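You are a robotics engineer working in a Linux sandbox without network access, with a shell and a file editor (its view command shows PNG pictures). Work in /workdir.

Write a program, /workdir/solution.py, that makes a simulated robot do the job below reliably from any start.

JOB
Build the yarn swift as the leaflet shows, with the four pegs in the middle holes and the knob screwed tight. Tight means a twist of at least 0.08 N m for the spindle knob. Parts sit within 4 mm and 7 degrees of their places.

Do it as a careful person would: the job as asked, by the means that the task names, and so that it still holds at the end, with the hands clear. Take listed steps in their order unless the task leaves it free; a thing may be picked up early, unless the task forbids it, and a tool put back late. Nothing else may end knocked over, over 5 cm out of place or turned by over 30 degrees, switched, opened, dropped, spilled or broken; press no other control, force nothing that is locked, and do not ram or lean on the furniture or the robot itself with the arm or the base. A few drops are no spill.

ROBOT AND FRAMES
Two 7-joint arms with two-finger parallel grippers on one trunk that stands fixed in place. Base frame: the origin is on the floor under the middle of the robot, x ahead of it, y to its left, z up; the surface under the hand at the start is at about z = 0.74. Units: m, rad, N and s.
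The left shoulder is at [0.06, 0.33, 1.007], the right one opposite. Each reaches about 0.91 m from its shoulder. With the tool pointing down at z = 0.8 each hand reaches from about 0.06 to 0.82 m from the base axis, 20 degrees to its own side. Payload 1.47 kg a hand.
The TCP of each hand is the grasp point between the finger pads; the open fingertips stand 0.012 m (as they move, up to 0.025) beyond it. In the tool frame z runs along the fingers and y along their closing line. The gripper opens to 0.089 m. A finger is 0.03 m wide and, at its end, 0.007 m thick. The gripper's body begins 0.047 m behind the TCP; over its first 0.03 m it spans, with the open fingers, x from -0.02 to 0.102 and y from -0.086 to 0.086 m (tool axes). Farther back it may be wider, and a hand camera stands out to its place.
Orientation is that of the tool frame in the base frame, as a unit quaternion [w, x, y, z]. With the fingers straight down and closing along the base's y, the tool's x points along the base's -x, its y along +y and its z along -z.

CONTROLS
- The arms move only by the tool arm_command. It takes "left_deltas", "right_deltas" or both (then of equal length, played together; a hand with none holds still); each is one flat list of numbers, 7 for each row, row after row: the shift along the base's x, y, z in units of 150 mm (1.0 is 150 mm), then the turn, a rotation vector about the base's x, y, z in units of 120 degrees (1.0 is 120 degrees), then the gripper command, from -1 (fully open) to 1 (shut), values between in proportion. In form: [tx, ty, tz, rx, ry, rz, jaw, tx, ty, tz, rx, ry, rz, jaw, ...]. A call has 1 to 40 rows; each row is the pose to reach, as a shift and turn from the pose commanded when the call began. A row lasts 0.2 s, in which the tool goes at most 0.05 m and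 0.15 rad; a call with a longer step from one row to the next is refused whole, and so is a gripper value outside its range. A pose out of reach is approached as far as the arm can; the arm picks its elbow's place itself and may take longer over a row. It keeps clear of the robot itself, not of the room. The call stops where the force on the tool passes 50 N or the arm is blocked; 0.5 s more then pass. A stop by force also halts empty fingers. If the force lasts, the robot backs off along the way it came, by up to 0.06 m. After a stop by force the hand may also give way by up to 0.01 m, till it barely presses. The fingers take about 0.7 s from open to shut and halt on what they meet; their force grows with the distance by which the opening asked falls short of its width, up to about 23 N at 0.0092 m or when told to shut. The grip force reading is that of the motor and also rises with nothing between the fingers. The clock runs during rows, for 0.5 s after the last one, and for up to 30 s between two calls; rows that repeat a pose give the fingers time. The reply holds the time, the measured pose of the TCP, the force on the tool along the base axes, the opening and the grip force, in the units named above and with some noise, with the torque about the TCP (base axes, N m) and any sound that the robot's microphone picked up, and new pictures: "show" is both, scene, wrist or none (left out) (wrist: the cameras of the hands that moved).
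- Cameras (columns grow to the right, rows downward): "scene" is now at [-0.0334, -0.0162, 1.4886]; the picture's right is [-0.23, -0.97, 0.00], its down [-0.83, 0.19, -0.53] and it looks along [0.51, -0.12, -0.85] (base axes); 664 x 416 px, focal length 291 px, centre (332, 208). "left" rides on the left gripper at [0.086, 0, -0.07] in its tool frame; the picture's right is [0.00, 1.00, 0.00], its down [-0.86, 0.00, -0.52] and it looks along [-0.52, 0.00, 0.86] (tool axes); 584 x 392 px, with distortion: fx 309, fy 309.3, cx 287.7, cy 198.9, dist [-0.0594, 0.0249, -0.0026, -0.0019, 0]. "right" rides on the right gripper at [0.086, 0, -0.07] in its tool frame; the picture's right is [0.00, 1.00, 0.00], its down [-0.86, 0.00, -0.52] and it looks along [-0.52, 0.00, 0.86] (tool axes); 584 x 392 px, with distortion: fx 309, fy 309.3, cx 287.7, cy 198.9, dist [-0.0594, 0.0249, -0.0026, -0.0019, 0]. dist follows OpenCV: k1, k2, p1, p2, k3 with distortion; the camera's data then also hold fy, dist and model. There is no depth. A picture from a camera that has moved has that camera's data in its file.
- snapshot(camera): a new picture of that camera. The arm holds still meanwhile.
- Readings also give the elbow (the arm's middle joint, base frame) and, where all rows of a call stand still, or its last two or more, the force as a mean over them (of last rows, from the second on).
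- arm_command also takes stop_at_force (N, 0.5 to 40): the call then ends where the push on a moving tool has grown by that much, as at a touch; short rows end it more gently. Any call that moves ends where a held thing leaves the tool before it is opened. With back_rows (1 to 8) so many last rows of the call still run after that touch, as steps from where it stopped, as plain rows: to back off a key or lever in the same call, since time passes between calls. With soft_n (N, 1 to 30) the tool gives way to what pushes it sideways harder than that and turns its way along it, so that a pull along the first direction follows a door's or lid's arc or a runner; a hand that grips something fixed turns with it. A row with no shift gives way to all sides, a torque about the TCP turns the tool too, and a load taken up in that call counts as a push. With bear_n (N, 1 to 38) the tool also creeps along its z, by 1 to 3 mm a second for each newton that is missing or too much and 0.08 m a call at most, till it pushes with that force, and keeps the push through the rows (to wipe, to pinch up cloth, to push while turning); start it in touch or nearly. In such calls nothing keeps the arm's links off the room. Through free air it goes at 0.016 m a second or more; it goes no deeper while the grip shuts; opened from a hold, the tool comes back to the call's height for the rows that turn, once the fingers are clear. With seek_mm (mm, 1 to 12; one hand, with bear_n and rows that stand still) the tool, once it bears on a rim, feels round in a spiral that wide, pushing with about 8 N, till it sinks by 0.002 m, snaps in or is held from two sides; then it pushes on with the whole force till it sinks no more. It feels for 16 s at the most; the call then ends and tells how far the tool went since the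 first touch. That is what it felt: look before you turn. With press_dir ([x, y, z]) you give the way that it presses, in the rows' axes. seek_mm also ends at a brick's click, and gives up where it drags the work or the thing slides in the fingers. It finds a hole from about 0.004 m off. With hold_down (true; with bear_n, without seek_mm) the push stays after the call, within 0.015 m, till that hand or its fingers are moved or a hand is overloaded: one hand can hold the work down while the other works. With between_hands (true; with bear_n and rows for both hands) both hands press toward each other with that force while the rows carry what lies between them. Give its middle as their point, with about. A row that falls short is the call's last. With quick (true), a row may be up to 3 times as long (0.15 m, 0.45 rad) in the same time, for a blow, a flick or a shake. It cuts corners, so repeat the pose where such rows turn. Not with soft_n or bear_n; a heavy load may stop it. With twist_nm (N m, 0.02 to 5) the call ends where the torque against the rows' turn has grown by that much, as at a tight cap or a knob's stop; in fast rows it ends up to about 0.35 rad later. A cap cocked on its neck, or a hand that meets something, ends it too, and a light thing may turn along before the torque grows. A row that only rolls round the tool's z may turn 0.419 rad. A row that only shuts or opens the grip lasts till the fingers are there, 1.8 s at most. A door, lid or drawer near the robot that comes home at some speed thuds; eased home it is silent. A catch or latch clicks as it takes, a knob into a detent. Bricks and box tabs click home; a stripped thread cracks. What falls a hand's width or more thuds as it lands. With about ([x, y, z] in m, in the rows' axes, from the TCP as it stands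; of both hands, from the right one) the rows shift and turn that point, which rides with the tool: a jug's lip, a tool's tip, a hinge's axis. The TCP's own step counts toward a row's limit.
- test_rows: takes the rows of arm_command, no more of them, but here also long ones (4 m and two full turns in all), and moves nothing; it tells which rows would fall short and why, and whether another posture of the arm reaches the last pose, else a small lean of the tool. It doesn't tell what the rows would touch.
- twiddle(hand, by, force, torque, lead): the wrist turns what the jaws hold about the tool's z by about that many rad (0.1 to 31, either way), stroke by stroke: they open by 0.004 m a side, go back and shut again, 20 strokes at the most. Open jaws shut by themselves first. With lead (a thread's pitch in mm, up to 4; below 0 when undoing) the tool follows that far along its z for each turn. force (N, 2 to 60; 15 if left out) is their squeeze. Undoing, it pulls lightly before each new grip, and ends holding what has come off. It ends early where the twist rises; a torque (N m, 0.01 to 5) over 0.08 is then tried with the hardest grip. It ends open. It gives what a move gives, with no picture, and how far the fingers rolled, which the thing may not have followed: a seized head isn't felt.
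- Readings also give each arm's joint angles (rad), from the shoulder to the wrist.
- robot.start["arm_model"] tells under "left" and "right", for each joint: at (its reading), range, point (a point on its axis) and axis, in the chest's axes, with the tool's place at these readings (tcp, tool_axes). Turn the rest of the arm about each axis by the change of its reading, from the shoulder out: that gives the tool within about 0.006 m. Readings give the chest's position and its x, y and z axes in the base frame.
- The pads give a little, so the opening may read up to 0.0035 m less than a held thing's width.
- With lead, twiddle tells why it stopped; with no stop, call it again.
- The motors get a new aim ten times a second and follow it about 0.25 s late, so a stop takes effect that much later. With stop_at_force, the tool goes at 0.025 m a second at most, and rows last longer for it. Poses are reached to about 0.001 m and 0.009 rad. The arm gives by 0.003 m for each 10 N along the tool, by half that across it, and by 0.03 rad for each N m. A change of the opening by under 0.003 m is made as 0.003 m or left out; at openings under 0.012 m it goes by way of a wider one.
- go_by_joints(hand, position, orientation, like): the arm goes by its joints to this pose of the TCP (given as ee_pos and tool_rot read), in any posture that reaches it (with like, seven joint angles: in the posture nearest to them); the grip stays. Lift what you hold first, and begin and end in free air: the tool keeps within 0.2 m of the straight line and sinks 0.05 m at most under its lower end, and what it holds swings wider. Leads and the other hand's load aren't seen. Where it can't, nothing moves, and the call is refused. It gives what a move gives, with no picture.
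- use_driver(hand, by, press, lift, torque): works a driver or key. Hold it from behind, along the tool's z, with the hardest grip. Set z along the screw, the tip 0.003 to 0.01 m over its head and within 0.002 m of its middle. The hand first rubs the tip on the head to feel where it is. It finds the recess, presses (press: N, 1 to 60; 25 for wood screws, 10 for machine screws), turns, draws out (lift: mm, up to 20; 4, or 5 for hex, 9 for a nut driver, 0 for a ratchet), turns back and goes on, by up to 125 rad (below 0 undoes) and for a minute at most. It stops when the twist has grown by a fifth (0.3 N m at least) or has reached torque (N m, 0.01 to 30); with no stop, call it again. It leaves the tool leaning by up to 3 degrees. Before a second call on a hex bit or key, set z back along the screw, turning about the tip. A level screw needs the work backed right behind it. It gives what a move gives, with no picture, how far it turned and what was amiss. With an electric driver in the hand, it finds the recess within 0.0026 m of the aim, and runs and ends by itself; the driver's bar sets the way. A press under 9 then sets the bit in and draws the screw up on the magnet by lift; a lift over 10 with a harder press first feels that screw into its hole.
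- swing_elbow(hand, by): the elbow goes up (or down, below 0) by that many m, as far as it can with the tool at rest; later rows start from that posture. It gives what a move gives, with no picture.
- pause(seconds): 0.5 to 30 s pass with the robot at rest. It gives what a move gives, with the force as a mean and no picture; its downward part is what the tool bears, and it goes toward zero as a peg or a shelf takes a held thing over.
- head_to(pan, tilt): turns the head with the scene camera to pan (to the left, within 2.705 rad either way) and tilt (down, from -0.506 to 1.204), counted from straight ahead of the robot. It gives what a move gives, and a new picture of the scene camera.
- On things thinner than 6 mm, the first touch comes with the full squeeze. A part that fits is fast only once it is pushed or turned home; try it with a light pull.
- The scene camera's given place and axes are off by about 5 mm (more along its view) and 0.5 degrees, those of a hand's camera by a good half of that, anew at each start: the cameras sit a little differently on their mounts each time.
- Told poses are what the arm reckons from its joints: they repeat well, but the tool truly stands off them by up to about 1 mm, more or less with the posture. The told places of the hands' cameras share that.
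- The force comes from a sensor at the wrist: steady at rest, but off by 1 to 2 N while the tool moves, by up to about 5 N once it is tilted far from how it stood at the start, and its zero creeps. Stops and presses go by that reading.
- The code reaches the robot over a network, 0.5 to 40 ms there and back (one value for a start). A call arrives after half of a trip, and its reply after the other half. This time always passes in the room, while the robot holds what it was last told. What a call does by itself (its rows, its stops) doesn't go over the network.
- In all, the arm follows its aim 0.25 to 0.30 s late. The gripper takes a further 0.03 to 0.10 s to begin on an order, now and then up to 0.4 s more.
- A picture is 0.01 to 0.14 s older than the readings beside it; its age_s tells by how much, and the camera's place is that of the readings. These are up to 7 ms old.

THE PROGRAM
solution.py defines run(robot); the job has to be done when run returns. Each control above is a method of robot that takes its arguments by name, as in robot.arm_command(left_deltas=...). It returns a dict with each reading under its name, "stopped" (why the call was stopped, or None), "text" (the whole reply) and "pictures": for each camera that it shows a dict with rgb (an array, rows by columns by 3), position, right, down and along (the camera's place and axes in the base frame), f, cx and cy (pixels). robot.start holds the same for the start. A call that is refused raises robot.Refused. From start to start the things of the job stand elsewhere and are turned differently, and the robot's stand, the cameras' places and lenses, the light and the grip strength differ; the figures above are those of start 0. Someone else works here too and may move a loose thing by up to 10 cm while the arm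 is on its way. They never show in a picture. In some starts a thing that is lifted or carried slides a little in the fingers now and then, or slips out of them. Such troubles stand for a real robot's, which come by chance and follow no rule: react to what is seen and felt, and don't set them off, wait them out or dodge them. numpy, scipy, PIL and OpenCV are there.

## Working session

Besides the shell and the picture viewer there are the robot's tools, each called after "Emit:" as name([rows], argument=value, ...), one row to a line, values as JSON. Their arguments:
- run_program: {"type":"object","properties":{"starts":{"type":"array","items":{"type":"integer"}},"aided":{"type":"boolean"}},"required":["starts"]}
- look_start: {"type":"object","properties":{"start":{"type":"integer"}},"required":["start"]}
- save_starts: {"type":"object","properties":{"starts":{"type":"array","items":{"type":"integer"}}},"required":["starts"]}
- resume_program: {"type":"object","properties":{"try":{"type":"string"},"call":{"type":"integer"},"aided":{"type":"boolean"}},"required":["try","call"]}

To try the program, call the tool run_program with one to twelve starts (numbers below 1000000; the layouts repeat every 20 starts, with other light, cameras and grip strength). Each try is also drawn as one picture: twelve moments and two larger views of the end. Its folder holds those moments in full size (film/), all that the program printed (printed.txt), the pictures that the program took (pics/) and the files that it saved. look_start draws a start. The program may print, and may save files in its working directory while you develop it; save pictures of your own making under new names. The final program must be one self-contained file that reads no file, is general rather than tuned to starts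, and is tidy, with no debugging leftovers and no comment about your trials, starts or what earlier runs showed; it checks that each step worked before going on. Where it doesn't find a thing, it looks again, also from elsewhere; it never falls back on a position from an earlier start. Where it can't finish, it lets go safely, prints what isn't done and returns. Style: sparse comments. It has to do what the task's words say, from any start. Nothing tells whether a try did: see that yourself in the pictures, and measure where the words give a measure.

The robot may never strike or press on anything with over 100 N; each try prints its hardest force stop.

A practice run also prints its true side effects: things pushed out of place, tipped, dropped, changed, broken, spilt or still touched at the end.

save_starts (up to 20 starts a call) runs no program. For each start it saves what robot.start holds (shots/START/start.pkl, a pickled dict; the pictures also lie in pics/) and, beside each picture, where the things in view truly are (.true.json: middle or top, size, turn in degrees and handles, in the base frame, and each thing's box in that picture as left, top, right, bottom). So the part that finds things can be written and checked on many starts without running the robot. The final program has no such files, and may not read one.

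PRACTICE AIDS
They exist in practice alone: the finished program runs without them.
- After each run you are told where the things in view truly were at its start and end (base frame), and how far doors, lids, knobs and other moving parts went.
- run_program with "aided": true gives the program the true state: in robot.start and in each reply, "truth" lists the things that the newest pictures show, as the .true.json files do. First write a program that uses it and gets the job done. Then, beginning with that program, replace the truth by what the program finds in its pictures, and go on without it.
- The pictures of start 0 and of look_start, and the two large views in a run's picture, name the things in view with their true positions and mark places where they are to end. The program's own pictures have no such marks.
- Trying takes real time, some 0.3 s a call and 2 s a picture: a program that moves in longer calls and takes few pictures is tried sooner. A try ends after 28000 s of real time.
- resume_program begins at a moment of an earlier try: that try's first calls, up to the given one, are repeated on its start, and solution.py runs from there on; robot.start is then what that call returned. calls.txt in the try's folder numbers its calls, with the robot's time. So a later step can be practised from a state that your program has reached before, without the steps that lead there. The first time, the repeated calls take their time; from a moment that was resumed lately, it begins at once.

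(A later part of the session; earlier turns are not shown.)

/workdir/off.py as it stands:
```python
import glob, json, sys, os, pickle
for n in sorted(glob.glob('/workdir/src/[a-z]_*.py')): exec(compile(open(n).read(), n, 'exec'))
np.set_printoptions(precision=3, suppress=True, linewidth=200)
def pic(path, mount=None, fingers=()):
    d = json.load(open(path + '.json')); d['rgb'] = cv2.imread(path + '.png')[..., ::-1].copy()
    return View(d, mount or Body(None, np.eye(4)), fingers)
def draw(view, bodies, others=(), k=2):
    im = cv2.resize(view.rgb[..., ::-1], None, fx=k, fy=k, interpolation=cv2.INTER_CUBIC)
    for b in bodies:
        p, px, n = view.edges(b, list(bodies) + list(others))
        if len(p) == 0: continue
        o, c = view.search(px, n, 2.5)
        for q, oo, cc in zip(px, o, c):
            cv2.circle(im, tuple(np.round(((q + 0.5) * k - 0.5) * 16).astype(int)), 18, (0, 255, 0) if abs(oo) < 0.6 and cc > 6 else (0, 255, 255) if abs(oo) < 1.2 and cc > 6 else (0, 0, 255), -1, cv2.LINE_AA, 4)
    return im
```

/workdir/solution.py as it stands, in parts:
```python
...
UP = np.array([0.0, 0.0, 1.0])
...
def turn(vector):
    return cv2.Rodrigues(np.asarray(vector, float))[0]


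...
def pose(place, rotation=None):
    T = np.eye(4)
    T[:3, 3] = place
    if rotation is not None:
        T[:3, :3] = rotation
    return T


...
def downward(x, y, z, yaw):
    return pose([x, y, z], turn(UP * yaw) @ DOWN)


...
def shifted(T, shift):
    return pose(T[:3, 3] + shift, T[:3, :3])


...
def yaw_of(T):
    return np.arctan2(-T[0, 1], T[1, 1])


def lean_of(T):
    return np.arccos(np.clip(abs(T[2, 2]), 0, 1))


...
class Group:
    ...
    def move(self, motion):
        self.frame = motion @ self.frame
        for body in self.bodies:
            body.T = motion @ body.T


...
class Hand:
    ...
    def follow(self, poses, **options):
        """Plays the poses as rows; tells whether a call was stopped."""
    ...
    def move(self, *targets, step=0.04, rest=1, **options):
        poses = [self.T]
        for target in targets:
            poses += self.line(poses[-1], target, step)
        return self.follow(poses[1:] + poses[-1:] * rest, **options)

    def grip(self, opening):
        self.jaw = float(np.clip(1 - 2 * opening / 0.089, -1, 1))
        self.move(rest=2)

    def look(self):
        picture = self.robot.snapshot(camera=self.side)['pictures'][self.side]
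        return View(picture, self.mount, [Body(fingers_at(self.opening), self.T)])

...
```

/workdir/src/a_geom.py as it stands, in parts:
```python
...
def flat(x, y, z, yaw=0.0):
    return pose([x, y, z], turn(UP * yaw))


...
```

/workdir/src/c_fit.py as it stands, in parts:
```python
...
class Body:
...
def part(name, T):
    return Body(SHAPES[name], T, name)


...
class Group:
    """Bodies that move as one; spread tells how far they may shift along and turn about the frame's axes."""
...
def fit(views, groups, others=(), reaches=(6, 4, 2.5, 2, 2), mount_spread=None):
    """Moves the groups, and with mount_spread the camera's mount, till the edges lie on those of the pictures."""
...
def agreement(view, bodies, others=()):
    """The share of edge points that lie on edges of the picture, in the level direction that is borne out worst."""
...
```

Emit:
resume_program(try="006_start9", call=129)

```text
start 9: the program ran to its end; ended at 288 s after 24 calls; force stops 0; side effects: none; picture: runs/008_start9/film.png
truly, at the start (base frame, m): spindle foot middle [0.335, 0.051, 0.772], turned 2.0 degrees; cross foot middle [0.355, -0.236, 0.749], turned 32.0 degrees; spacer ring middle [0.519, -0.353, 0.75], turned -159.0 degrees; swift arm middle [0.373, 0.145, 0.748], turned 5.0 degrees; swift arm middle [0.397, 0.226, 0.748], turned 6.0 degrees; yarn peg middle [0.495, -0.216, 0.792], turned -90.0 degrees; yarn peg middle [0.496, -0.272, 0.792], turned -90.0 degrees; yarn peg middle [0.551, -0.215, 0.792], turned -90.0 degrees; yarn peg middle [0.552, -0.271, 0.792], turned -90.0 degrees; spindle knob middle [0.255, -0.362, 0.751], turned 26.0 degrees; leaflet middle [0.691, -0.001, 0.873], turned -88.0 degrees; peg holder middle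 [0.523, -0.244, 0.751], turned -90.0 degrees; pen blank middle [0.373, -0.427, 0.762], turned -90.0 degrees; pen rest middle [0.404, -0.455, 0.75], turned -90.0 degrees; pen blank middle [0.373, -0.483, 0.762], turned -90.0 degrees
truly, at the end (base frame, m): spindle foot middle [0.353, -0.004, 0.772], turned -122.0 degrees; cross foot middle [0.353, -0.004, 0.749], turned -31.0 degrees; spacer ring middle [0.353, -0.003, 0.768], turned 164.0 degrees; swift arm middle [0.354, -0.003, 0.786], turned 169.0 degrees; swift arm middle [0.354, -0.003, 0.786], turned -102.0 degrees; yarn peg middle [0.495, -0.216, 0.792], turned -90.0 degrees; yarn peg middle [0.496, -0.272, 0.792], turned -90.0 degrees; yarn peg middle [0.551, -0.215, 0.792], turned -90.0 degrees; yarn peg middle [0.552, -0.271, 0.792], turned -90.0 degrees; spindle knob middle [0.353, -0.004, 0.813], turned -76.0 degrees; peg holder middle [0.523, -0.244, 0.751], turned -90.0 degrees; leaflet middle [0.691, -0.001, 0.873], turned -88.0 degrees; pen blank middle [0.373, -0.427, 0.762], turned -90.0 degrees
 252 [353.8  -1.  832.6] yaw -130.1 lean 0.7 [ 0.1 -0.2  0.4] [-0.06, -0.05, 0.0] 0.0292 ["stopped in row 6 (right hand): the force on the tool changed by as much as was asked; the commanded pose now lies on the row's line, as far along as the tool got"]
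turn 255 [354.5  -0.6 832.1] yaw 80.5 lean 0.5 [-1.5 -2.1 10.2] [-0.13, -0.09, 0.02] 0.0292 []
grip 263 [352.8  -1.6 827. ] yaw -130.5 lean 0.3 [ 0.12 -0.11  0.28] [0.01, 0.01, -0.01] 0.0304 []
turn 265 [354.7   1.6 825.6] yaw 80.9 lean 0.2 [0.3 1.  8.6] [0.05, 0.15, -0.01] 0.0292 []
grip 272 [351.9  -3.4 819.8] yaw -130.3 lean 0.3 [-0.02  0.02  0.29] [0.01, 0.0, 0.0] 0.0308 []
turn 275 [354.1  -2.2 819.3] yaw 80.8 lean 0.1 [ 0.1 -0.2  0.6] [0.03, 0.04, 0.0] 0.0308 ['stopped in row 9 (right hand): the torque grew by the amount asked; the commanded pose is now the measured one']
more 276 [355.6  -0.1 819.3] yaw 78.2 lean 0.2 [-0.7 -2.6 14.6] [-0.19, 0.2, 0.14] 0.0308 []
more 277 [355.9  -0.1 819.3] yaw 75.6 lean 0.4 [-0.7 -2.4 14.6] [-0.24, 0.22, 0.15] 0.0308 []
more 278 [356.1  -0.1 819.3] yaw 72.4 lean 0.1 [-1.2 -2.8 14.5] [-0.02, 0.23, 0.14] 0.0308 []
more 280 [356.3  -0.4 819.4] yaw 70.0 lean 0.4 [-1.2 -2.1 14.6] [-0.22, 0.22, 0.18] 0.0308 []
more 281 [356.5  -0.5 819.4] yaw 67.2 lean 0.4 [-1.  -1.9 14.6] [-0.24, 0.25, 0.17] 0.0308 []
more 282 [356.6  -0.5 819.4] yaw 64.1 lean 0.4 [ 0.3 -1.8 13.9] [-0.21, 0.17, 0.15] 0.0308 []
more 283 [356.7  -0.5 819.4] yaw 61.1 lean 0.3 [ 0.9 -2.3 14.2] [-0.19, 0.22, 0.21] 0.0308 []
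more 284 [356.7  -0.5 819.4] yaw 58.4 lean 0.5 [ 1.6 -1.9 13.6] [-0.2, 0.23, 0.22] 0.0308 []
more 285 [356.6  -0.3 819.4] yaw 55.5 lean 0.5 [ 0.8 -2.6 13.9] [-0.03, 0.23, 0.18] 0.0308 []
more 287 [356.7  -0.3 819.4] yaw 52.9 lean 0.5 [ 1.1 -2.3 14.1] [-0.16, 0.23, 0.21] 0.0308 []
 288 [356.6  -0.4 819.5] yaw 52.9 lean 0.3 [ 0.03 -0.26  0.11] [0.02, -0.01, -0.02] 0.0444 []
```

```bash
cd /workdir && cat src/[a-f]_*.py > solution.py && cat >> solution.py <<'EOF'
np.set_printoptions(precision=2, suppress=True, linewidth=200)
def show(h,tag=''):
    r=h.reply
    print(tag,'%.0f'%r['clock'],h.T[:3,3]*1000,'yaw %.1f lean %.1f'%(np.degrees(yaw_of(h.T)),np.degrees(lean_of(h.T))),h.force,r['right_ft_torque'],h.opening,h.joints,[l[:60] for l in r['text'].split('\n') if not l.startswith(('left','right','chest','head','clock'))])
def run(robot):
    h=Hand(robot,'right'); h.jaw=1; show(h)
    c=h.T[:3,3].copy(); y0=yaw_of(h.T); z=c[2]
    def roll(by,step,to=None,**o):
        n=int(abs(by)/step)+1
        p=h.T[:3,3]; to=p if to is None else to
        return h.follow([pose(p+(to-p)*k/n,turn(UP*by*k/n)@h.T[:3,:3]) for k in range(1,n+1)],**o)
    by=1.0
    for k in range(26):
        z0=h.T[2,3]
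        st=roll(-by,0.3,bear_n=10,twist_nm=0.08); show(h,'turn')
        if st: break
        z+=h.T[2,3]-z0+0.0
        z=c[2]-0.00125*(1+2.09*k)/6.28+0.001
        h.jaw=0.1; h.move(shifted(h.T,UP*0.003),rest=2)
        by=2.09
        T=downward(c[0],c[1],z,y0+1.05)
        h.move(T); 
        h.move(T)
        if k%4==0: h.look()
        h.grip(0); show(h,'grip')
    h.look()
    for k in range(10):
        roll(-0.04,0.02,bear_n=15); show(h,'more')
    h.look()
    h.jaw=0.0; h.move(shifted(h.T,UP*0.004),rest=2); h.look(); show(h)
EOF
```

```text
(no output)
```

Emit:
resume_program(try="006_start9", call=129)

```text
start 9: the program ran to its end; ended at 434 s after 110 calls; force stops 0; side effects: sw arm0 is still touched; picture: runs/009_start9/film.png
truly, at the start (base frame, m): spindle foot middle [0.335, 0.051, 0.772], turned 2.0 degrees; cross foot middle [0.355, -0.236, 0.749], turned 32.0 degrees; spacer ring middle [0.519, -0.353, 0.75], turned -159.0 degrees; swift arm middle [0.373, 0.145, 0.748], turned 5.0 degrees; swift arm middle [0.397, 0.226, 0.748], turned 6.0 degrees; yarn peg middle [0.495, -0.216, 0.792], turned -90.0 degrees; yarn peg middle [0.496, -0.272, 0.792], turned -90.0 degrees; yarn peg middle [0.551, -0.215, 0.792], turned -90.0 degrees; yarn peg middle [0.552, -0.271, 0.792], turned -90.0 degrees; spindle knob middle [0.255, -0.362, 0.751], turned 26.0 degrees; leaflet middle [0.691, -0.001, 0.873], turned -88.0 degrees; peg holder middle [0.523, -0.244, 0.751], turned -90.0 degrees; pen blank middle [0.373, -0.427, 0.762], turned -90.0 degrees; pen rest middle [0.404, -0.455, 0.75], turned -90.0 degrees; pen blank middle [0.373, -0.483, 0.762], turned -90.0 degrees
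truly, at the end (base frame, m): spindle foot middle [0.358, 0.003, 0.772], turned -61.0 degrees; cross foot middle [0.358, 0.003, 0.749], turned 30.0 degrees; spacer ring middle [0.357, 0.003, 0.768], turned -78.0 degrees; swift arm middle [0.357, 0.003, 0.786], turned -73.0 degrees; swift arm middle [0.357, 0.004, 0.786], turned 16.0 degrees; yarn peg middle [0.495, -0.216, 0.792], turned -90.0 degrees; yarn peg middle [0.496, -0.272, 0.792], turned -90.0 degrees; yarn peg middle [0.551, -0.215, 0.792], turned -90.0 degrees; spindle knob middle [0.358, 0.003, 0.806], turned 9.0 degrees; peg holder middle [0.523, -0.244, 0.751], turned -90.0 degrees; leaflet middle [0.691, -0.001, 0.873], turned -88.0 degrees; pen blank middle [0.373, -0.427, 0.762], turned -90.0 degrees
] 0.0308 [ 0.6   0.13  0.24  2.34 -0.05  0.67  1.05] []
grip 401 [353.5  -0.8 827.6] yaw -70.0 lean 0.0 [ 0.6  -0.02  0.61] [-0.02, 0.0, -0.03] 0.0308 [ 0.42  0.14  0.42  2.33 -0.09  0.69 -1.01] []
turn 403 [353.1   1.2 826.8] yaw 170.2 lean 0.3 [-1.1  0.3  7.6] [0.06, 0.0, 0.0] 0.0304 [ 0.6   0.13  0.25  2.33 -0.05  0.68  1.05] []
grip 410 [353.6  -0.7 827.1] yaw -69.7 lean 0.4 [ 0.87 -0.06  0.19] [-0.01, 0.02, -0.02] 0.0297 [ 0.42  0.14  0.42  2.33 -0.1   0.69 -1.01] []
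turn 412 [353.4   2.2 826.2] yaw 170.4 lean 0.6 [-1.3  1.5  8.7] [-0.08, 0.09, 0.01] 0.0297 [ 0.6   0.13  0.25  2.33 -0.05  0.67  1.05] []
grip 419 [353.6  -1.4 826.8] yaw -70.3 lean 0.3 [0.32 0.63 0.36] [0.01, -0.01, -0.01] 0.0308 [ 0.41  0.14  0.43  2.34 -0.08  0.68 -1.01] []
turn 421 [355.   -0.6 826.3] yaw -155.6 lean 0.6 [ 0.3 -1.1  1.2] [-0.01, 0.0, -0.03] 0.0308 [ 0.54  0.13  0.3   2.34 -0.07  0.67  0.47] ['stopped in row 7 (right hand): the torque grew by the amount']
more 422 [357.2   2.7 826.1] yaw -157.0 lean 0.8 [-2.9 -2.7 14.7] [-0.04, -0.01, 0.14] 0.0308 [ 0.55  0.14  0.3   2.33 -0.07  0.66  0.49] []
more 424 [357.2   2.9 825.7] yaw -159.8 lean 0.9 [-2.1 -2.6 14.9] [-0.07, 0.03, 0.12] 0.0308 [ 0.55  0.14  0.29  2.33 -0.07  0.66  0.55] []
more 425 [357.3   2.9 825.2] yaw -161.7 lean 0.9 [-1.7 -2.6 14.4] [-0.07, 0.02, 0.12] 0.0308 [ 0.55  0.14  0.29  2.33 -0.07  0.66  0.58] []
more 426 [357.3   3.  824.9] yaw -163.9 lean 1.0 [-1.6 -1.1 13.7] [-0.03, -0.03, 0.14] 0.0308 [ 0.56  0.14  0.29  2.33 -0.07  0.66  0.62] []
more 427 [357.5   3.1 824.1] yaw -166.7 lean 1.0 [-0.8 -1.1 13.3] [-0.04, -0.01, 0.18] 0.0313 [ 0.56  0.15  0.28  2.33 -0.07  0.65  0.67] []
more 428 [357.7   3.3 822.4] yaw -168.9 lean 1.1 [-0.2 -0.3 11.1] [-0.01, -0.08, 0.1] 0.0313 [ 0.56  0.15  0.28  2.33 -0.07  0.65  0.7 ] []
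more 429 [357.8   3.  820.9] yaw -171.2 lean 1.1 [-0.6 -1.  13.3] [-0.05, -0.01, 0.1] 0.0313 [ 0.57  0.15  0.27  2.33 -0.07  0.64  0.74] []
more 430 [358.    3.3 820. ] yaw -173.6 lean 1.1 [-0.9 -1.2 13.9] [-0.01, 0.02, 0.04] 0.0308 [ 0.57  0.16  0.27  2.33 -0.07  0.64  0.78] []
more 432 [358.3   3.5 819.6] yaw -175.5 lean 0.8 [ 0.3 -0.8 14. ] [-0.17, 0.01, 0.19] 0.0308 [ 0.58  0.16  0.26  2.33 -0.08  0.65  0.83] []
more 433 [358.6   3.1 819.6] yaw -177.8 lean 0.7 [-0.1 -1.2 15.7] [-0.3, 0.06, 0.16] 0.0308 [ 0.58  0.16  0.26  2.33 -0.08  0.65  0.86] []
 434 [357.5   1.3 817.5] yaw -178.4 lean 0.7 [ 1.95 -0.26  5.25] [-0.02, 0.03, -0.01] 0.0449 [ 0.58  0.16  0.26  2.33 -0.07  0.64  0.86] []
```

```bash
cd /workdir && cat runs/009_start9/printed.txt | cut -c1-200
```

```text
 252 [353.8  -1.  832.6] yaw -130.1 lean 0.7 [ 0.1 -0.2  0.4] [-0.06, -0.05, 0.0] 0.0292 [ 0.94  0.11 -0.1   2.34  0.01  0.68 -0.03] ['stopped in row 6 (right hand): the force on the tool changed']
turn 254 [355.1  -0.3 832.5] yaw 172.2 lean 0.9 [-1.7 -1.9  9.8] [-0.11, 0.12, 0.0] 0.0292 [ 0.99  0.12 -0.14  2.33  0.01  0.69  0.98] []
grip 261 [354.   -1.7 834.2] yaw -69.9 lean 0.3 [0.12 0.04 0.21] [0.04, 0.01, 0.0] 0.0313 [ 0.81  0.11  0.03  2.33 -0.01  0.7  -1.07] []
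turn 263 [353.6   0.7 833.3] yaw 170.4 lean 0.3 [-2.2 -1.   9.6] [0.05, 0.1, 0.01] 0.0313 [ 0.91  0.12 -0.07  2.33  0.02  0.7   1.  ] []
grip 270 [353.9  -1.4 833.6] yaw -69.6 lean 0.2 [0.36 0.2  0.28] [-0.04, 0.0, -0.02] 0.0304 [ 0.74  0.11  0.1   2.33 -0.02  0.7  -1.07] []
turn 273 [353.7   1.1 832.1] yaw 170.5 lean 0.4 [-1.8  1.5  7.7] [-0.07, 0.04, -0.03] 0.0292 [ 0.85  0.12 -0.01  2.33  0.    0.69  1.01] []
grip 280 [354.6  -0.8 833. ] yaw -69.6 lean 0.1 [0.31 0.07 0.09] [0.0, 0.02, 0.0] 0.0308 [ 0.68  0.12  0.16  2.33 -0.03  0.7  -1.06] []
turn 282 [354.1   2.3 832.1] yaw 170.7 lean 0.3 [-2.4  1.3  9.3] [0.09, 0.03, 0.01] 0.0308 [ 0.81  0.12  0.04  2.33 -0.01  0.69  1.01] []
grip 289 [354.5  -1.4 832.6] yaw -69.8 lean 0.4 [0.54 0.29 0.42] [-0.02, -0.02, -0.02] 0.0308 [ 0.63  0.12  0.21  2.33 -0.03  0.7  -1.06] []
turn 292 [354.    1.7 832. ] yaw 170.6 lean 0.5 [-2.2  1.4  9.3] [0.03, -0.01, -0.03] 0.0308 [ 0.76  0.12  0.09  2.33 -0.02  0.68  1.02] []
grip 299 [353.6  -0.9 832.1] yaw -69.8 lean 0.4 [0.78 0.32 0.68] [0.01, -0.03, -0.01] 0.0297 [ 0.59  0.12  0.26  2.33 -0.04  0.69 -1.05] []
turn 301 [353.    0.1 831.7] yaw 170.7 lean 0.5 [-1.9 -2.1 10.4] [-0.04, 0.06, 0.0] 0.0297 [ 0.72  0.12  0.12  2.34 -0.02  0.68  1.02] []
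grip 308 [353.6  -1.  831.6] yaw -70.0 lean 0.1 [0.29 0.31 0.15] [-0.06, 0.0, 0.0] 0.0308 [ 0.55  0.12  0.29  2.33 -0.05  0.7  -1.04] []
turn 310 [353.1   1.2 831. ] yaw 170.6 lean 0.5 [-2.1 -0.4  8.9] [0.02, 0.08, 0.0] 0.0308 [ 0.7   0.12  0.15  2.33 -0.03  0.68  1.03] []
grip 317 [353.9  -1.3 831.4] yaw -69.9 lean 0.3 [0.2  0.01 0.25] [0.0, -0.02, -0.01] 0.0308 [ 0.53  0.12  0.32  2.33 -0.05  0.69 -1.04] []
turn 320 [354.7   1.8 830.2] yaw 170.2 lean 0.4 [-0.5  2.1  7.8] [-0.03, -0.05, 0.01] 0.0308 [ 0.67  0.13  0.17  2.33 -0.03  0.68  1.04] []
grip 327 [353.8  -1.6 830.5] yaw -70.0 lean 0.2 [0.69 0.25 0.44] [-0.05, -0.04, -0.02] 0.0297 [ 0.5   0.12  0.34  2.34 -0.06  0.69 -1.03] []
turn 329 [353.9   1.7 829.7] yaw 170.4 lean 0.4 [-2.3  0.7  8.6] [0.08, 0.08, -0.01] 0.0297 [ 0.66  0.13  0.19  2.33 -0.04  0.69  1.05] []
grip 336 [353.9  -1.  830.2] yaw -69.6 lean 0.0 [0.41 0.27 0.42] [0.0, -0.04, -0.02] 0.0308 [ 0.48  0.13  0.36  2.33 -0.07  0.69 -1.03] []
turn 338 [353.    0.7 829.8] yaw 170.5 lean 0.8 [-1.3  0.4  9.4] [0.02, 0.05, 0.0] 0.0308 [ 0.64  0.12  0.21  2.34 -0.04  0.67  1.04] []
grip 345 [353.7  -0.6 829.9] yaw -70.0 lean 0.2 [0.26 0.02 0.14] [0.0, -0.04, 0.0] 0.0308 [ 0.47  0.13  0.38  2.33 -0.07  0.69 -1.03] []
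turn 347 [353.7   0.4 828.9] yaw 170.5 lean 0.4 [-1.7  0.9  7.5] [-0.09, 0.0, 0.01] 0.0304 [ 0.63  0.13  0.22  2.33 -0.04  0.68  1.04] []
grip 354 [354.5  -0.7 829.5] yaw -69.9 lean 0.3 [0.37 0.08 0.21] [0.01, 0.01, 0.0] 0.0297 [ 0.46  0.14  0.39  2.32 -0.08  0.7  -1.02] []
turn 356 [354.1   1.7 828.5] yaw 170.6 lean 0.5 [-2.   1.1  7.2] [-0.1, 0.07, 0.01] 0.0297 [ 0.62  0.13  0.22  2.33 -0.04  0.68  1.03] []
grip 363 [354.9  -1.3 828.7] yaw -70.0 lean 0.0 [ 0.44 -0.18  0.55] [-0.09, 0.02, -0.01] 0.0308 [ 0.45  0.13  0.39  2.33 -0.08  0.69 -1.02] []
turn 366 [354.3   1.4 828.2] yaw 170.1 lean 0.4 [-1.3  2.6  7. ] [0.14, -0.07, 0.02] 0.0308 [ 0.62  0.13  0.23  2.33 -0.04  0.68  1.05] []
grip 373 [354.5  -0.5 829.5] yaw -70.1 lean 0.3 [0.71 0.16 1.33] [-0.03, 0.05, -0.03] 0.0308 [ 0.44  0.14  0.4   2.32 -0.08  0.7  -1.02] []
turn 375 [354.6  -0.2 828.5] yaw 170.5 lean 0.5 [-1.6 -0.8  8.2] [-0.07, 0.02, 0.01] 0.0304 [ 0.6   0.13  0.24  2.33 -0.05  0.68  1.04] []
grip 382 [354.3  -0.9 828.1] yaw -69.9 lean 0.1 [0.18 0.03 0.11] [-0.01, -0.02, -0.01] 0.0297 [ 0.43  0.14  0.41  2.33 -0.08  0.69 -1.02] []
turn 384 [354.4   0.4 827.2] yaw 170.6 lean 0.5 [0.1 0.5 8.7] [-0.15, -0.02, 0.0] 0.0297 [ 0.6   0.13  0.24  2.33 -0.04  0.67  1.04] []
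grip 392 [353.7  -0.6 826.9] yaw -70.0 lean 0.4 [0.26 0.17 0.33] [-0.03, 0.01, 0.0] 0.0308 [ 0.43  0.14  0.41  2.33 -0.08  0.69 -1.01] []
turn 394 [353.7   0.7 826.3] yaw 170.6 lean 0.5 [-1.4  0.1  7.4] [0.13, 0.04, 0.01] 0.0308 [ 0.6   0.13  0.24  2.34 -0.05  0.67  1.05] []
grip 401 [353.5  -0.8 827.6] yaw -70.0 lean 0.0 [ 0.6  -0.02  0.61] [-0.02, 0.0, -0.03] 0.0308 [ 0.42  0.14  0.42  2.33 -0.09  0.69 -1.01] []
turn 403 [353.1   1.2 826.8] yaw 170.2 lean 0.3 [-1.1  0.3  7.6] [0.06, 0.0, 0.0] 0.0304 [ 0.6   0.13  0.25  2.33 -0.05  0.68  1.05] []
grip 410 [353.6  -0.7 827.1] yaw -69.7 lean 0.4 [ 0.87 -0.06  0.19] [-0.01, 0.02, -0.02] 0.0297 [ 0.42  0.14  0.42  2.33 -0.1   0.69 -1.01] []
turn 412 [353.4   2.2 826.2] yaw 170.4 lean 0.6 [-1.3  1.5  8.7] [-0.08, 0.09, 0.01] 0.0297 [ 0.6   0.13  0.25  2.33 -0.05  0.67  1.05] []
grip 419 [353.6  -1.4 826.8] yaw -70.3 lean 0.3 [0.32 0.63 0.36] [0.01, -0.01, -0.01] 0.0308 [ 0.41  0.14  0.43  2.34 -0.08  0.68 -1.01] []
turn 421 [355.   -0.6 826.3] yaw -155.6 lean 0.6 [ 0.3 -1.1  1.2] [-0.01, 0.0, -0.03] 0.0308 [ 0.54  0.13  0.3   2.34 -0.07  0.67  0.47] ['stopped in row 7 (right hand): the torque grew by the amount'
more 422 [357.2   2.7 826.1] yaw -157.0 lean 0.8 [-2.9 -2.7 14.7] [-0.04, -0.01, 0.14] 0.0308 [ 0.55  0.14  0.3   2.33 -0.07  0.66  0.49] []
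more 424 [357.2   2.9 825.7] yaw -159.8 lean 0.9 [-2.1 -2.6 14.9] [-0.07, 0.03, 0.12] 0.0308 [ 0.55  0.14  0.29  2.33 -0.07  0.66  0.55] []
more 425 [357.3   2.9 825.2] yaw -161.7 lean 0.9 [-1.7 -2.6 14.4] [-0.07, 0.02, 0.12] 0.0308 [ 0.55  0.14  0.29  2.33 -0.07  0.66  0.58] []
more 426 [357.3   3.  824.9] yaw -163.9 lean 1.0 [-1.6 -1.1 13.7] [-0.03, -0.03, 0.14] 0.0308 [ 0.56  0.14  0.29  2.33 -0.07  0.66  0.62] []
more 427 [357.5   3.1 824.1] yaw -166.7 lean 1.0 [-0.8 -1.1 13.3] [-0.04, -0.01, 0.18] 0.0313 [ 0.56  0.15  0.28  2.33 -0.07  0.65  0.67] []
more 428 [357.7   3.3 822.4] yaw -168.9 lean 1.1 [-0.2 -0.3 11.1] [-0.01, -0.08, 0.1] 0.0313 [ 0.56  0.15  0.28  2.33 -0.07  0.65  0.7 ] []
more 429 [357.8   3.  820.9] yaw -171.2 lean 1.1 [-0.6 -1.  13.3] [-0.05, -0.01, 0.1] 0.0313 [ 0.57  0.15  0.27  2.33 -0.07  0.64  0.74] []
more 430 [358.    3.3 820. ] yaw -173.6 lean 1.1 [-0.9 -1.2 13.9] [-0.01, 0.02, 0.04] 0.0308 [ 0.57  0.16  0.27  2.33 -0.07  0.64  0.78] []
more 432 [358.3   3.5 819.6] yaw -175.5 lean 0.8 [ 0.3 -0.8 14. ] [-0.17, 0.01, 0.19] 0.0308 [ 0.58  0.16  0.26  2.33 -0.08  0.65  0.83] []
more 433 [358.6   3.1 819.6] yaw -177.8 lean 0.7 [-0.1 -1.2 15.7] [-0.3, 0.06, 0.16] 0.0308 [ 0.58  0.16  0.26  2.33 -0.08  0.65  0.86] []
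 434 [357.5   1.3 817.5] yaw -178.4 lean 0.7 [ 1.95 -0.26  5.25] [-0.02, 0.03, -0.01] 0.0449 [ 0.58  0.16  0.26  2.33 -0.07  0.64  0.86] []
```

```bash
cd /workdir && grep -n " 41[0-9]\.\| 42[0-2]\." runs/009_start9/calls.txt; cat src/[a-f]_*.py > solution.py && cat >> solution.py <<'EOF'
np.set_printoptions(precision=2, suppress=True, linewidth=200)
def show(h,tag=''):
    r=h.reply
    tq=np.mean([r['right_ft_torque'][2]]+[h.robot.pause(seconds=0.5)['right_ft_torque'][2] for _ in range(2)])
    print(tag,'%.0f'%r['clock'],h.T[:3,3]*1000,'yaw %.1f lean %.1f'%(np.degrees(yaw_of(h.T)),np.degrees(lean_of(h.T))),h.force,r['right_ft_torque'][2],'%.3f'%tq,h.opening,[l[:60] for l in r['text'].split('\n') if not l.startswith(('left','right','chest','head','clock'))])
def run(robot):
    h=Hand(robot,'right'); h.jaw=1; show(h)
    def roll(by,step,to=None,**o):
        n=int(abs(by)/step)+1
        p=h.T[:3,3]; to=p if to is None else to
        return h.follow([pose(p+(to-p)*k/n,turn(UP*by*k/n)@h.T[:3,:3]) for k in range(1,n+1)],**o)
    o=dict(bear_n=9,hold_down=True)
    roll(-0.6,0.1,**o); show(h); h.look()
    for k in range(14):
        roll(-0.08,0.02,**o); show(h,'more')
        if k%2: h.look()
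    for k in range(10):
        roll(0.04,0.02,**o); show(h,'back')
    h.look()
EOF
```

```text
220:220 412.5 s arm_command
221:221 413.6 s arm_command
222:222 417.3 s arm_command
223:223 418.3 s arm_command
224:224 419.4 s arm_command
225:225 421.2 s arm_command
226:226 421.2 s snapshot
227:227 422.4 s arm_command
```

Emit:
resume_program(try="009_start9", call=224)

```text
start 9: the program ran to its end; ended at 507 s after 86 calls; force stops 0; side effects: sw knob is still touched; picture: runs/010_start9/film.png
truly, at the start (base frame, m): spindle foot middle [0.335, 0.051, 0.772], turned 2.0 degrees; cross foot middle [0.355, -0.236, 0.749], turned 32.0 degrees; spacer ring middle [0.519, -0.353, 0.75], turned -159.0 degrees; swift arm middle [0.373, 0.145, 0.748], turned 5.0 degrees; swift arm middle [0.397, 0.226, 0.748], turned 6.0 degrees; yarn peg middle [0.495, -0.216, 0.792], turned -90.0 degrees; yarn peg middle [0.496, -0.272, 0.792], turned -90.0 degrees; yarn peg middle [0.551, -0.215, 0.792], turned -90.0 degrees; yarn peg middle [0.552, -0.271, 0.792], turned -90.0 degrees; spindle knob middle [0.255, -0.362, 0.751], turned 26.0 degrees; leaflet middle [0.691, -0.001, 0.873], turned -88.0 degrees; peg holder middle [0.523, -0.244, 0.751], turned -90.0 degrees; pen blank middle [0.373, -0.427, 0.762], turned -90.0 degrees; pen rest middle [0.404, -0.455, 0.75], turned -90.0 degrees; pen blank middle [0.373, -0.483, 0.762], turned -90.0 degrees
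truly, at the end (base frame, m): spindle foot middle [0.356, 0.001, 0.772], turned -61.0 degrees; cross foot middle [0.356, 0.001, 0.749], turned 28.0 degrees; spacer ring middle [0.355, 0.0, 0.768], turned -70.0 degrees; swift arm middle [0.355, 0.001, 0.786], turned -60.0 degrees; swift arm middle [0.355, 0.001, 0.786], turned 29.0 degrees; yarn peg middle [0.495, -0.216, 0.792], turned -90.0 degrees; yarn peg middle [0.496, -0.272, 0.792], turned -90.0 degrees; yarn peg middle [0.551, -0.215, 0.792], turned -90.0 degrees; spindle knob middle [0.356, 0.001, 0.806], turned 13.0 degrees; peg holder middle [0.523, -0.244, 0.751], turned -90.0 degrees; leaflet middle [0.691, -0.001, 0.873], turned -88.0 degrees; pen blank middle [0.373, -0.427, 0.762], turned -90.0 degrees
 419 [353.4  -1.3 826.7] yaw -70.3 lean 0.3 [0.32 0.63 0.36] -0.01 -0.010 0.0308 []
 423 [353.1  -0.8 826.5] yaw -104.5 lean 0.4 [-2.9 -0.6  9. ] 0.01 0.013 0.0308 []
more 427 [353.4  -0.6 826.4] yaw -109.0 lean 0.4 [-2.  -0.7  8.5] 0.01 0.010 0.0308 []
more 430 [353.2  -0.5 826.3] yaw -113.6 lean 0.4 [-2.5 -0.5  9. ] 0.01 0.003 0.0308 []
more 434 [353.1  -0.5 826.3] yaw -118.3 lean 0.5 [-2.6 -0.2  8.8] 0.01 0.007 0.0308 []
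more 438 [353.4  -0.3 826.2] yaw -122.9 lean 0.5 [-3.2 -0.2  8.7] -0.01 -0.010 0.0308 []
more 441 [353.2  -0.2 826.2] yaw -127.4 lean 0.5 [-2.2 -0.7  9. ] 0.01 0.010 0.0308 []
more 445 [353.2  -0.1 826.1] yaw -131.8 lean 0.5 [-1.8 -0.7  8.6] 0.05 0.037 0.0308 []
more 448 [353.2   0.2 826.1] yaw -136.5 lean 0.5 [-2.5 -0.3  8.8] 0.07 0.067 0.0308 []
more 452 [353.9   0.2 826. ] yaw -141.0 lean 0.5 [-3.1 -1.1 10.4] 0.09 0.083 0.0308 []
more 456 [354.3   0.1 825.9] yaw -145.7 lean 0.6 [-1.1 -1.   9.8] 0.12 0.110 0.0308 []
more 459 [354.2   0.2 825.8] yaw -150.1 lean 0.5 [-0.6  0.6  9. ] 0.13 0.117 0.0308 []
more 463 [354.3   0.2 825.6] yaw -154.6 lean 0.5 [0.2 1.7 6.7] 0.11 0.107 0.0308 []
more 466 [354.9   0.3 825.3] yaw -159.0 lean 0.5 [-0.8  1.   9. ] 0.16 0.147 0.0308 []
more 470 [355.3   0.3 825.1] yaw -163.8 lean 0.3 [ 0.1 -0.6  8.9] 0.18 0.157 0.0308 []
more 473 [355.2   0.4 824.9] yaw -168.4 lean 0.6 [0.5 0.2 9.3] 0.18 0.153 0.0313 []
back 476 [355.    0.1 824.8] yaw -166.8 lean 0.8 [-0.3 -1.3 10.8] -0.09 -0.087 0.0308 []
back 480 [355.   -0.  824.4] yaw -164.5 lean 0.7 [ 0.1 -0.2  8.8] -0.11 -0.100 0.0308 []
back 483 [355.1  -0.1 823.9] yaw -161.9 lean 0.6 [-0.2 -0.4  8.6] -0.06 -0.057 0.0304 []
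back 486 [355.1  -0.1 823.6] yaw -159.7 lean 0.6 [0.7 0.4 6.6] -0.03 -0.023 0.0304 []
back 489 [355.3  -0.1 822.8] yaw -157.2 lean 0.5 [ 0.4 -1.   8.8] 0.14 0.130 0.0299 []
back 492 [355.4  -0.2 822.4] yaw -155.2 lean 0.6 [ 0.3 -0.7  9.1] -0.12 -0.103 0.0297 []
back 496 [355.4  -0.2 822.3] yaw -153.2 lean 0.6 [0.9 0.  7.2] -0.13 -0.117 0.0292 []
back 499 [355.3  -0.5 822.1] yaw -150.9 lean 0.6 [ 0.4 -1.1  9. ] -0.14 -0.127 0.0292 []
back 502 [355.4  -0.4 822. ] yaw -148.5 lean 0.5 [ 0.2 -0.8  9.4] -0.14 -0.137 0.0292 []
back 505 [355.3  -0.6 822. ] yaw -146.2 lean 0.5 [ 0.4 -0.1  7.2] -0.14 -0.130 0.0292 []
```

```bash
cd /workdir && cat runs/010_start9/printed.txt | cut -c1-200; cat > t7.py <<'EOF'
from off import *
m=Body(None,pose(np.array([0.802,0.815,-1.079])/1000,turn(np.radians([-0.31,-0.134,-0.112]))))
fs=sorted(glob.glob(sys.argv[1]+'/pics/*right.png'))[-int(sys.argv[2]):]
for f in fs:
    v=pic(f[:-4],m); best=[]
    for names,z in ((('spindle foot','cross foot'),0.74),(('lower arm','upper arm'),0.778)):
        r=[]
        for yaw in np.radians(np.arange(-90,0,4)):
            bs=[part(n,flat(.355,.002,z,yaw+k*np.pi/2)) for k,n in enumerate(names)]
            fit([v],[Group(bs,(.003,.003,.0005,.002,.002,.03))],reaches=(9,6,3,2)); r.append((agreement(v,bs),np.degrees(yaw_of(bs[0].T)),bs[0].T[:3,3]*1000))
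        best.append(max(r,key=lambda a:a[0]))
    print(f[-13:],*['%.2f %.1f %s'%b for b in best])
EOF
python3 t7.py runs/010_start9 9
```

```text
 419 [353.4  -1.3 826.7] yaw -70.3 lean 0.3 [0.32 0.63 0.36] -0.01 -0.010 0.0308 []
 423 [353.1  -0.8 826.5] yaw -104.5 lean 0.4 [-2.9 -0.6  9. ] 0.01 0.013 0.0308 []
more 427 [353.4  -0.6 826.4] yaw -109.0 lean 0.4 [-2.  -0.7  8.5] 0.01 0.010 0.0308 []
more 430 [353.2  -0.5 826.3] yaw -113.6 lean 0.4 [-2.5 -0.5  9. ] 0.01 0.003 0.0308 []
more 434 [353.1  -0.5 826.3] yaw -118.3 lean 0.5 [-2.6 -0.2  8.8] 0.01 0.007 0.0308 []
more 438 [353.4  -0.3 826.2] yaw -122.9 lean 0.5 [-3.2 -0.2  8.7] -0.01 -0.010 0.0308 []
more 441 [353.2  -0.2 826.2] yaw -127.4 lean 0.5 [-2.2 -0.7  9. ] 0.01 0.010 0.0308 []
more 445 [353.2  -0.1 826.1] yaw -131.8 lean 0.5 [-1.8 -0.7  8.6] 0.05 0.037 0.0308 []
more 448 [353.2   0.2 826.1] yaw -136.5 lean 0.5 [-2.5 -0.3  8.8] 0.07 0.067 0.0308 []
more 452 [353.9   0.2 826. ] yaw -141.0 lean 0.5 [-3.1 -1.1 10.4] 0.09 0.083 0.0308 []
more 456 [354.3   0.1 825.9] yaw -145.7 lean 0.6 [-1.1 -1.   9.8] 0.12 0.110 0.0308 []
more 459 [354.2   0.2 825.8] yaw -150.1 lean 0.5 [-0.6  0.6  9. ] 0.13 0.117 0.0308 []
more 463 [354.3   0.2 825.6] yaw -154.6 lean 0.5 [0.2 1.7 6.7] 0.11 0.107 0.0308 []
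more 466 [354.9   0.3 825.3] yaw -159.0 lean 0.5 [-0.8  1.   9. ] 0.16 0.147 0.0308 []
more 470 [355.3   0.3 825.1] yaw -163.8 lean 0.3 [ 0.1 -0.6  8.9] 0.18 0.157 0.0308 []
more 473 [355.2   0.4 824.9] yaw -168.4 lean 0.6 [0.5 0.2 9.3] 0.18 0.153 0.0313 []
back 476 [355.    0.1 824.8] yaw -166.8 lean 0.8 [-0.3 -1.3 10.8] -0.09 -0.087 0.0308 []
back 480 [355.   -0.  824.4] yaw -164.5 lean 0.7 [ 0.1 -0.2  8.8] -0.11 -0.100 0.0308 []
back 483 [355.1  -0.1 823.9] yaw -161.9 lean 0.6 [-0.2 -0.4  8.6] -0.06 -0.057 0.0304 []
back 486 [355.1  -0.1 823.6] yaw -159.7 lean 0.6 [0.7 0.4 6.6] -0.03 -0.023 0.0304 []
back 489 [355.3  -0.1 822.8] yaw -157.2 lean 0.5 [ 0.4 -1.   8.8] 0.14 0.130 0.0299 []
back 492 [355.4  -0.2 822.4] yaw -155.2 lean 0.6 [ 0.3 -0.7  9.1] -0.12 -0.103 0.0297 []
back 496 [355.4  -0.2 822.3] yaw -153.2 lean 0.6 [0.9 0.  7.2] -0.13 -0.117 0.0292 []
back 499 [355.3  -0.5 822.1] yaw -150.9 lean 0.6 [ 0.4 -1.1  9. ] -0.14 -0.127 0.0292 []
back 502 [355.4  -0.4 822. ] yaw -148.5 lean 0.5 [ 0.2 -0.8  9.4] -0.14 -0.137 0.0292 []
back 505 [355.3  -0.6 822. ] yaw -146.2 lean 0.5 [ 0.4 -0.1  7.2] -0.14 -0.130 0.0292 []
269_right.png 0.41 -49.2 [353.967   1.882 739.843] 0.62 -48.3 [353.635   1.301 777.999]
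276_right.png 0.37 -49.4 [354.115   2.018 739.844] 0.63 -48.5 [353.946   1.521 778.133]
284_right.png 0.15 -52.3 [360.211   0.619 740.013] 0.69 -48.5 [354.347   1.783 778.133]
291_right.png 0.34 -49.4 [354.913   1.671 740.066] 0.75 -48.6 [354.249   1.658 778.04 ]
298_right.png 0.32 -50.4 [355.927   1.631 740.262] 0.89 -49.5 [355.222   1.751 778.141]
306_right.png 0.23 -51.1 [352.035   6.404 740.011] 0.85 -49.8 [355.495   1.488 778.036]
313_right.png 0.18 -54.7 [356.688   1.487 739.947] 0.83 -52.9 [356.45    1.225 777.951]
320_right.png 0.14 -62.9 [357.148   1.26  739.97 ] 0.83 -60.4 [356.884   0.983 778.027]
352_right.png 0.38 -60.6 [356.769   1.293 740.011] 0.84 -60.3 [356.859   0.856 778.198]
```

```bash
cd /workdir && python3 - <<'EOF'
import cv2,numpy as np
ims=[cv2.imread('runs/006_start9/t%03d.jpg'%k)[250:750,380:800] for k in (150,167)]+[cv2.imread('runs/006_start9/t%03d.jpg'%k)[100:600,300:900] for k in (31,)]
im=np.hstack(ims); im=np.uint8(np.clip((im/255.)**0.65*280,0,255))
cv2.imwrite('v/a.png',cv2.resize(im,None,fx=1.25,fy=1.25))
EOF
```

```text
(no output)
```

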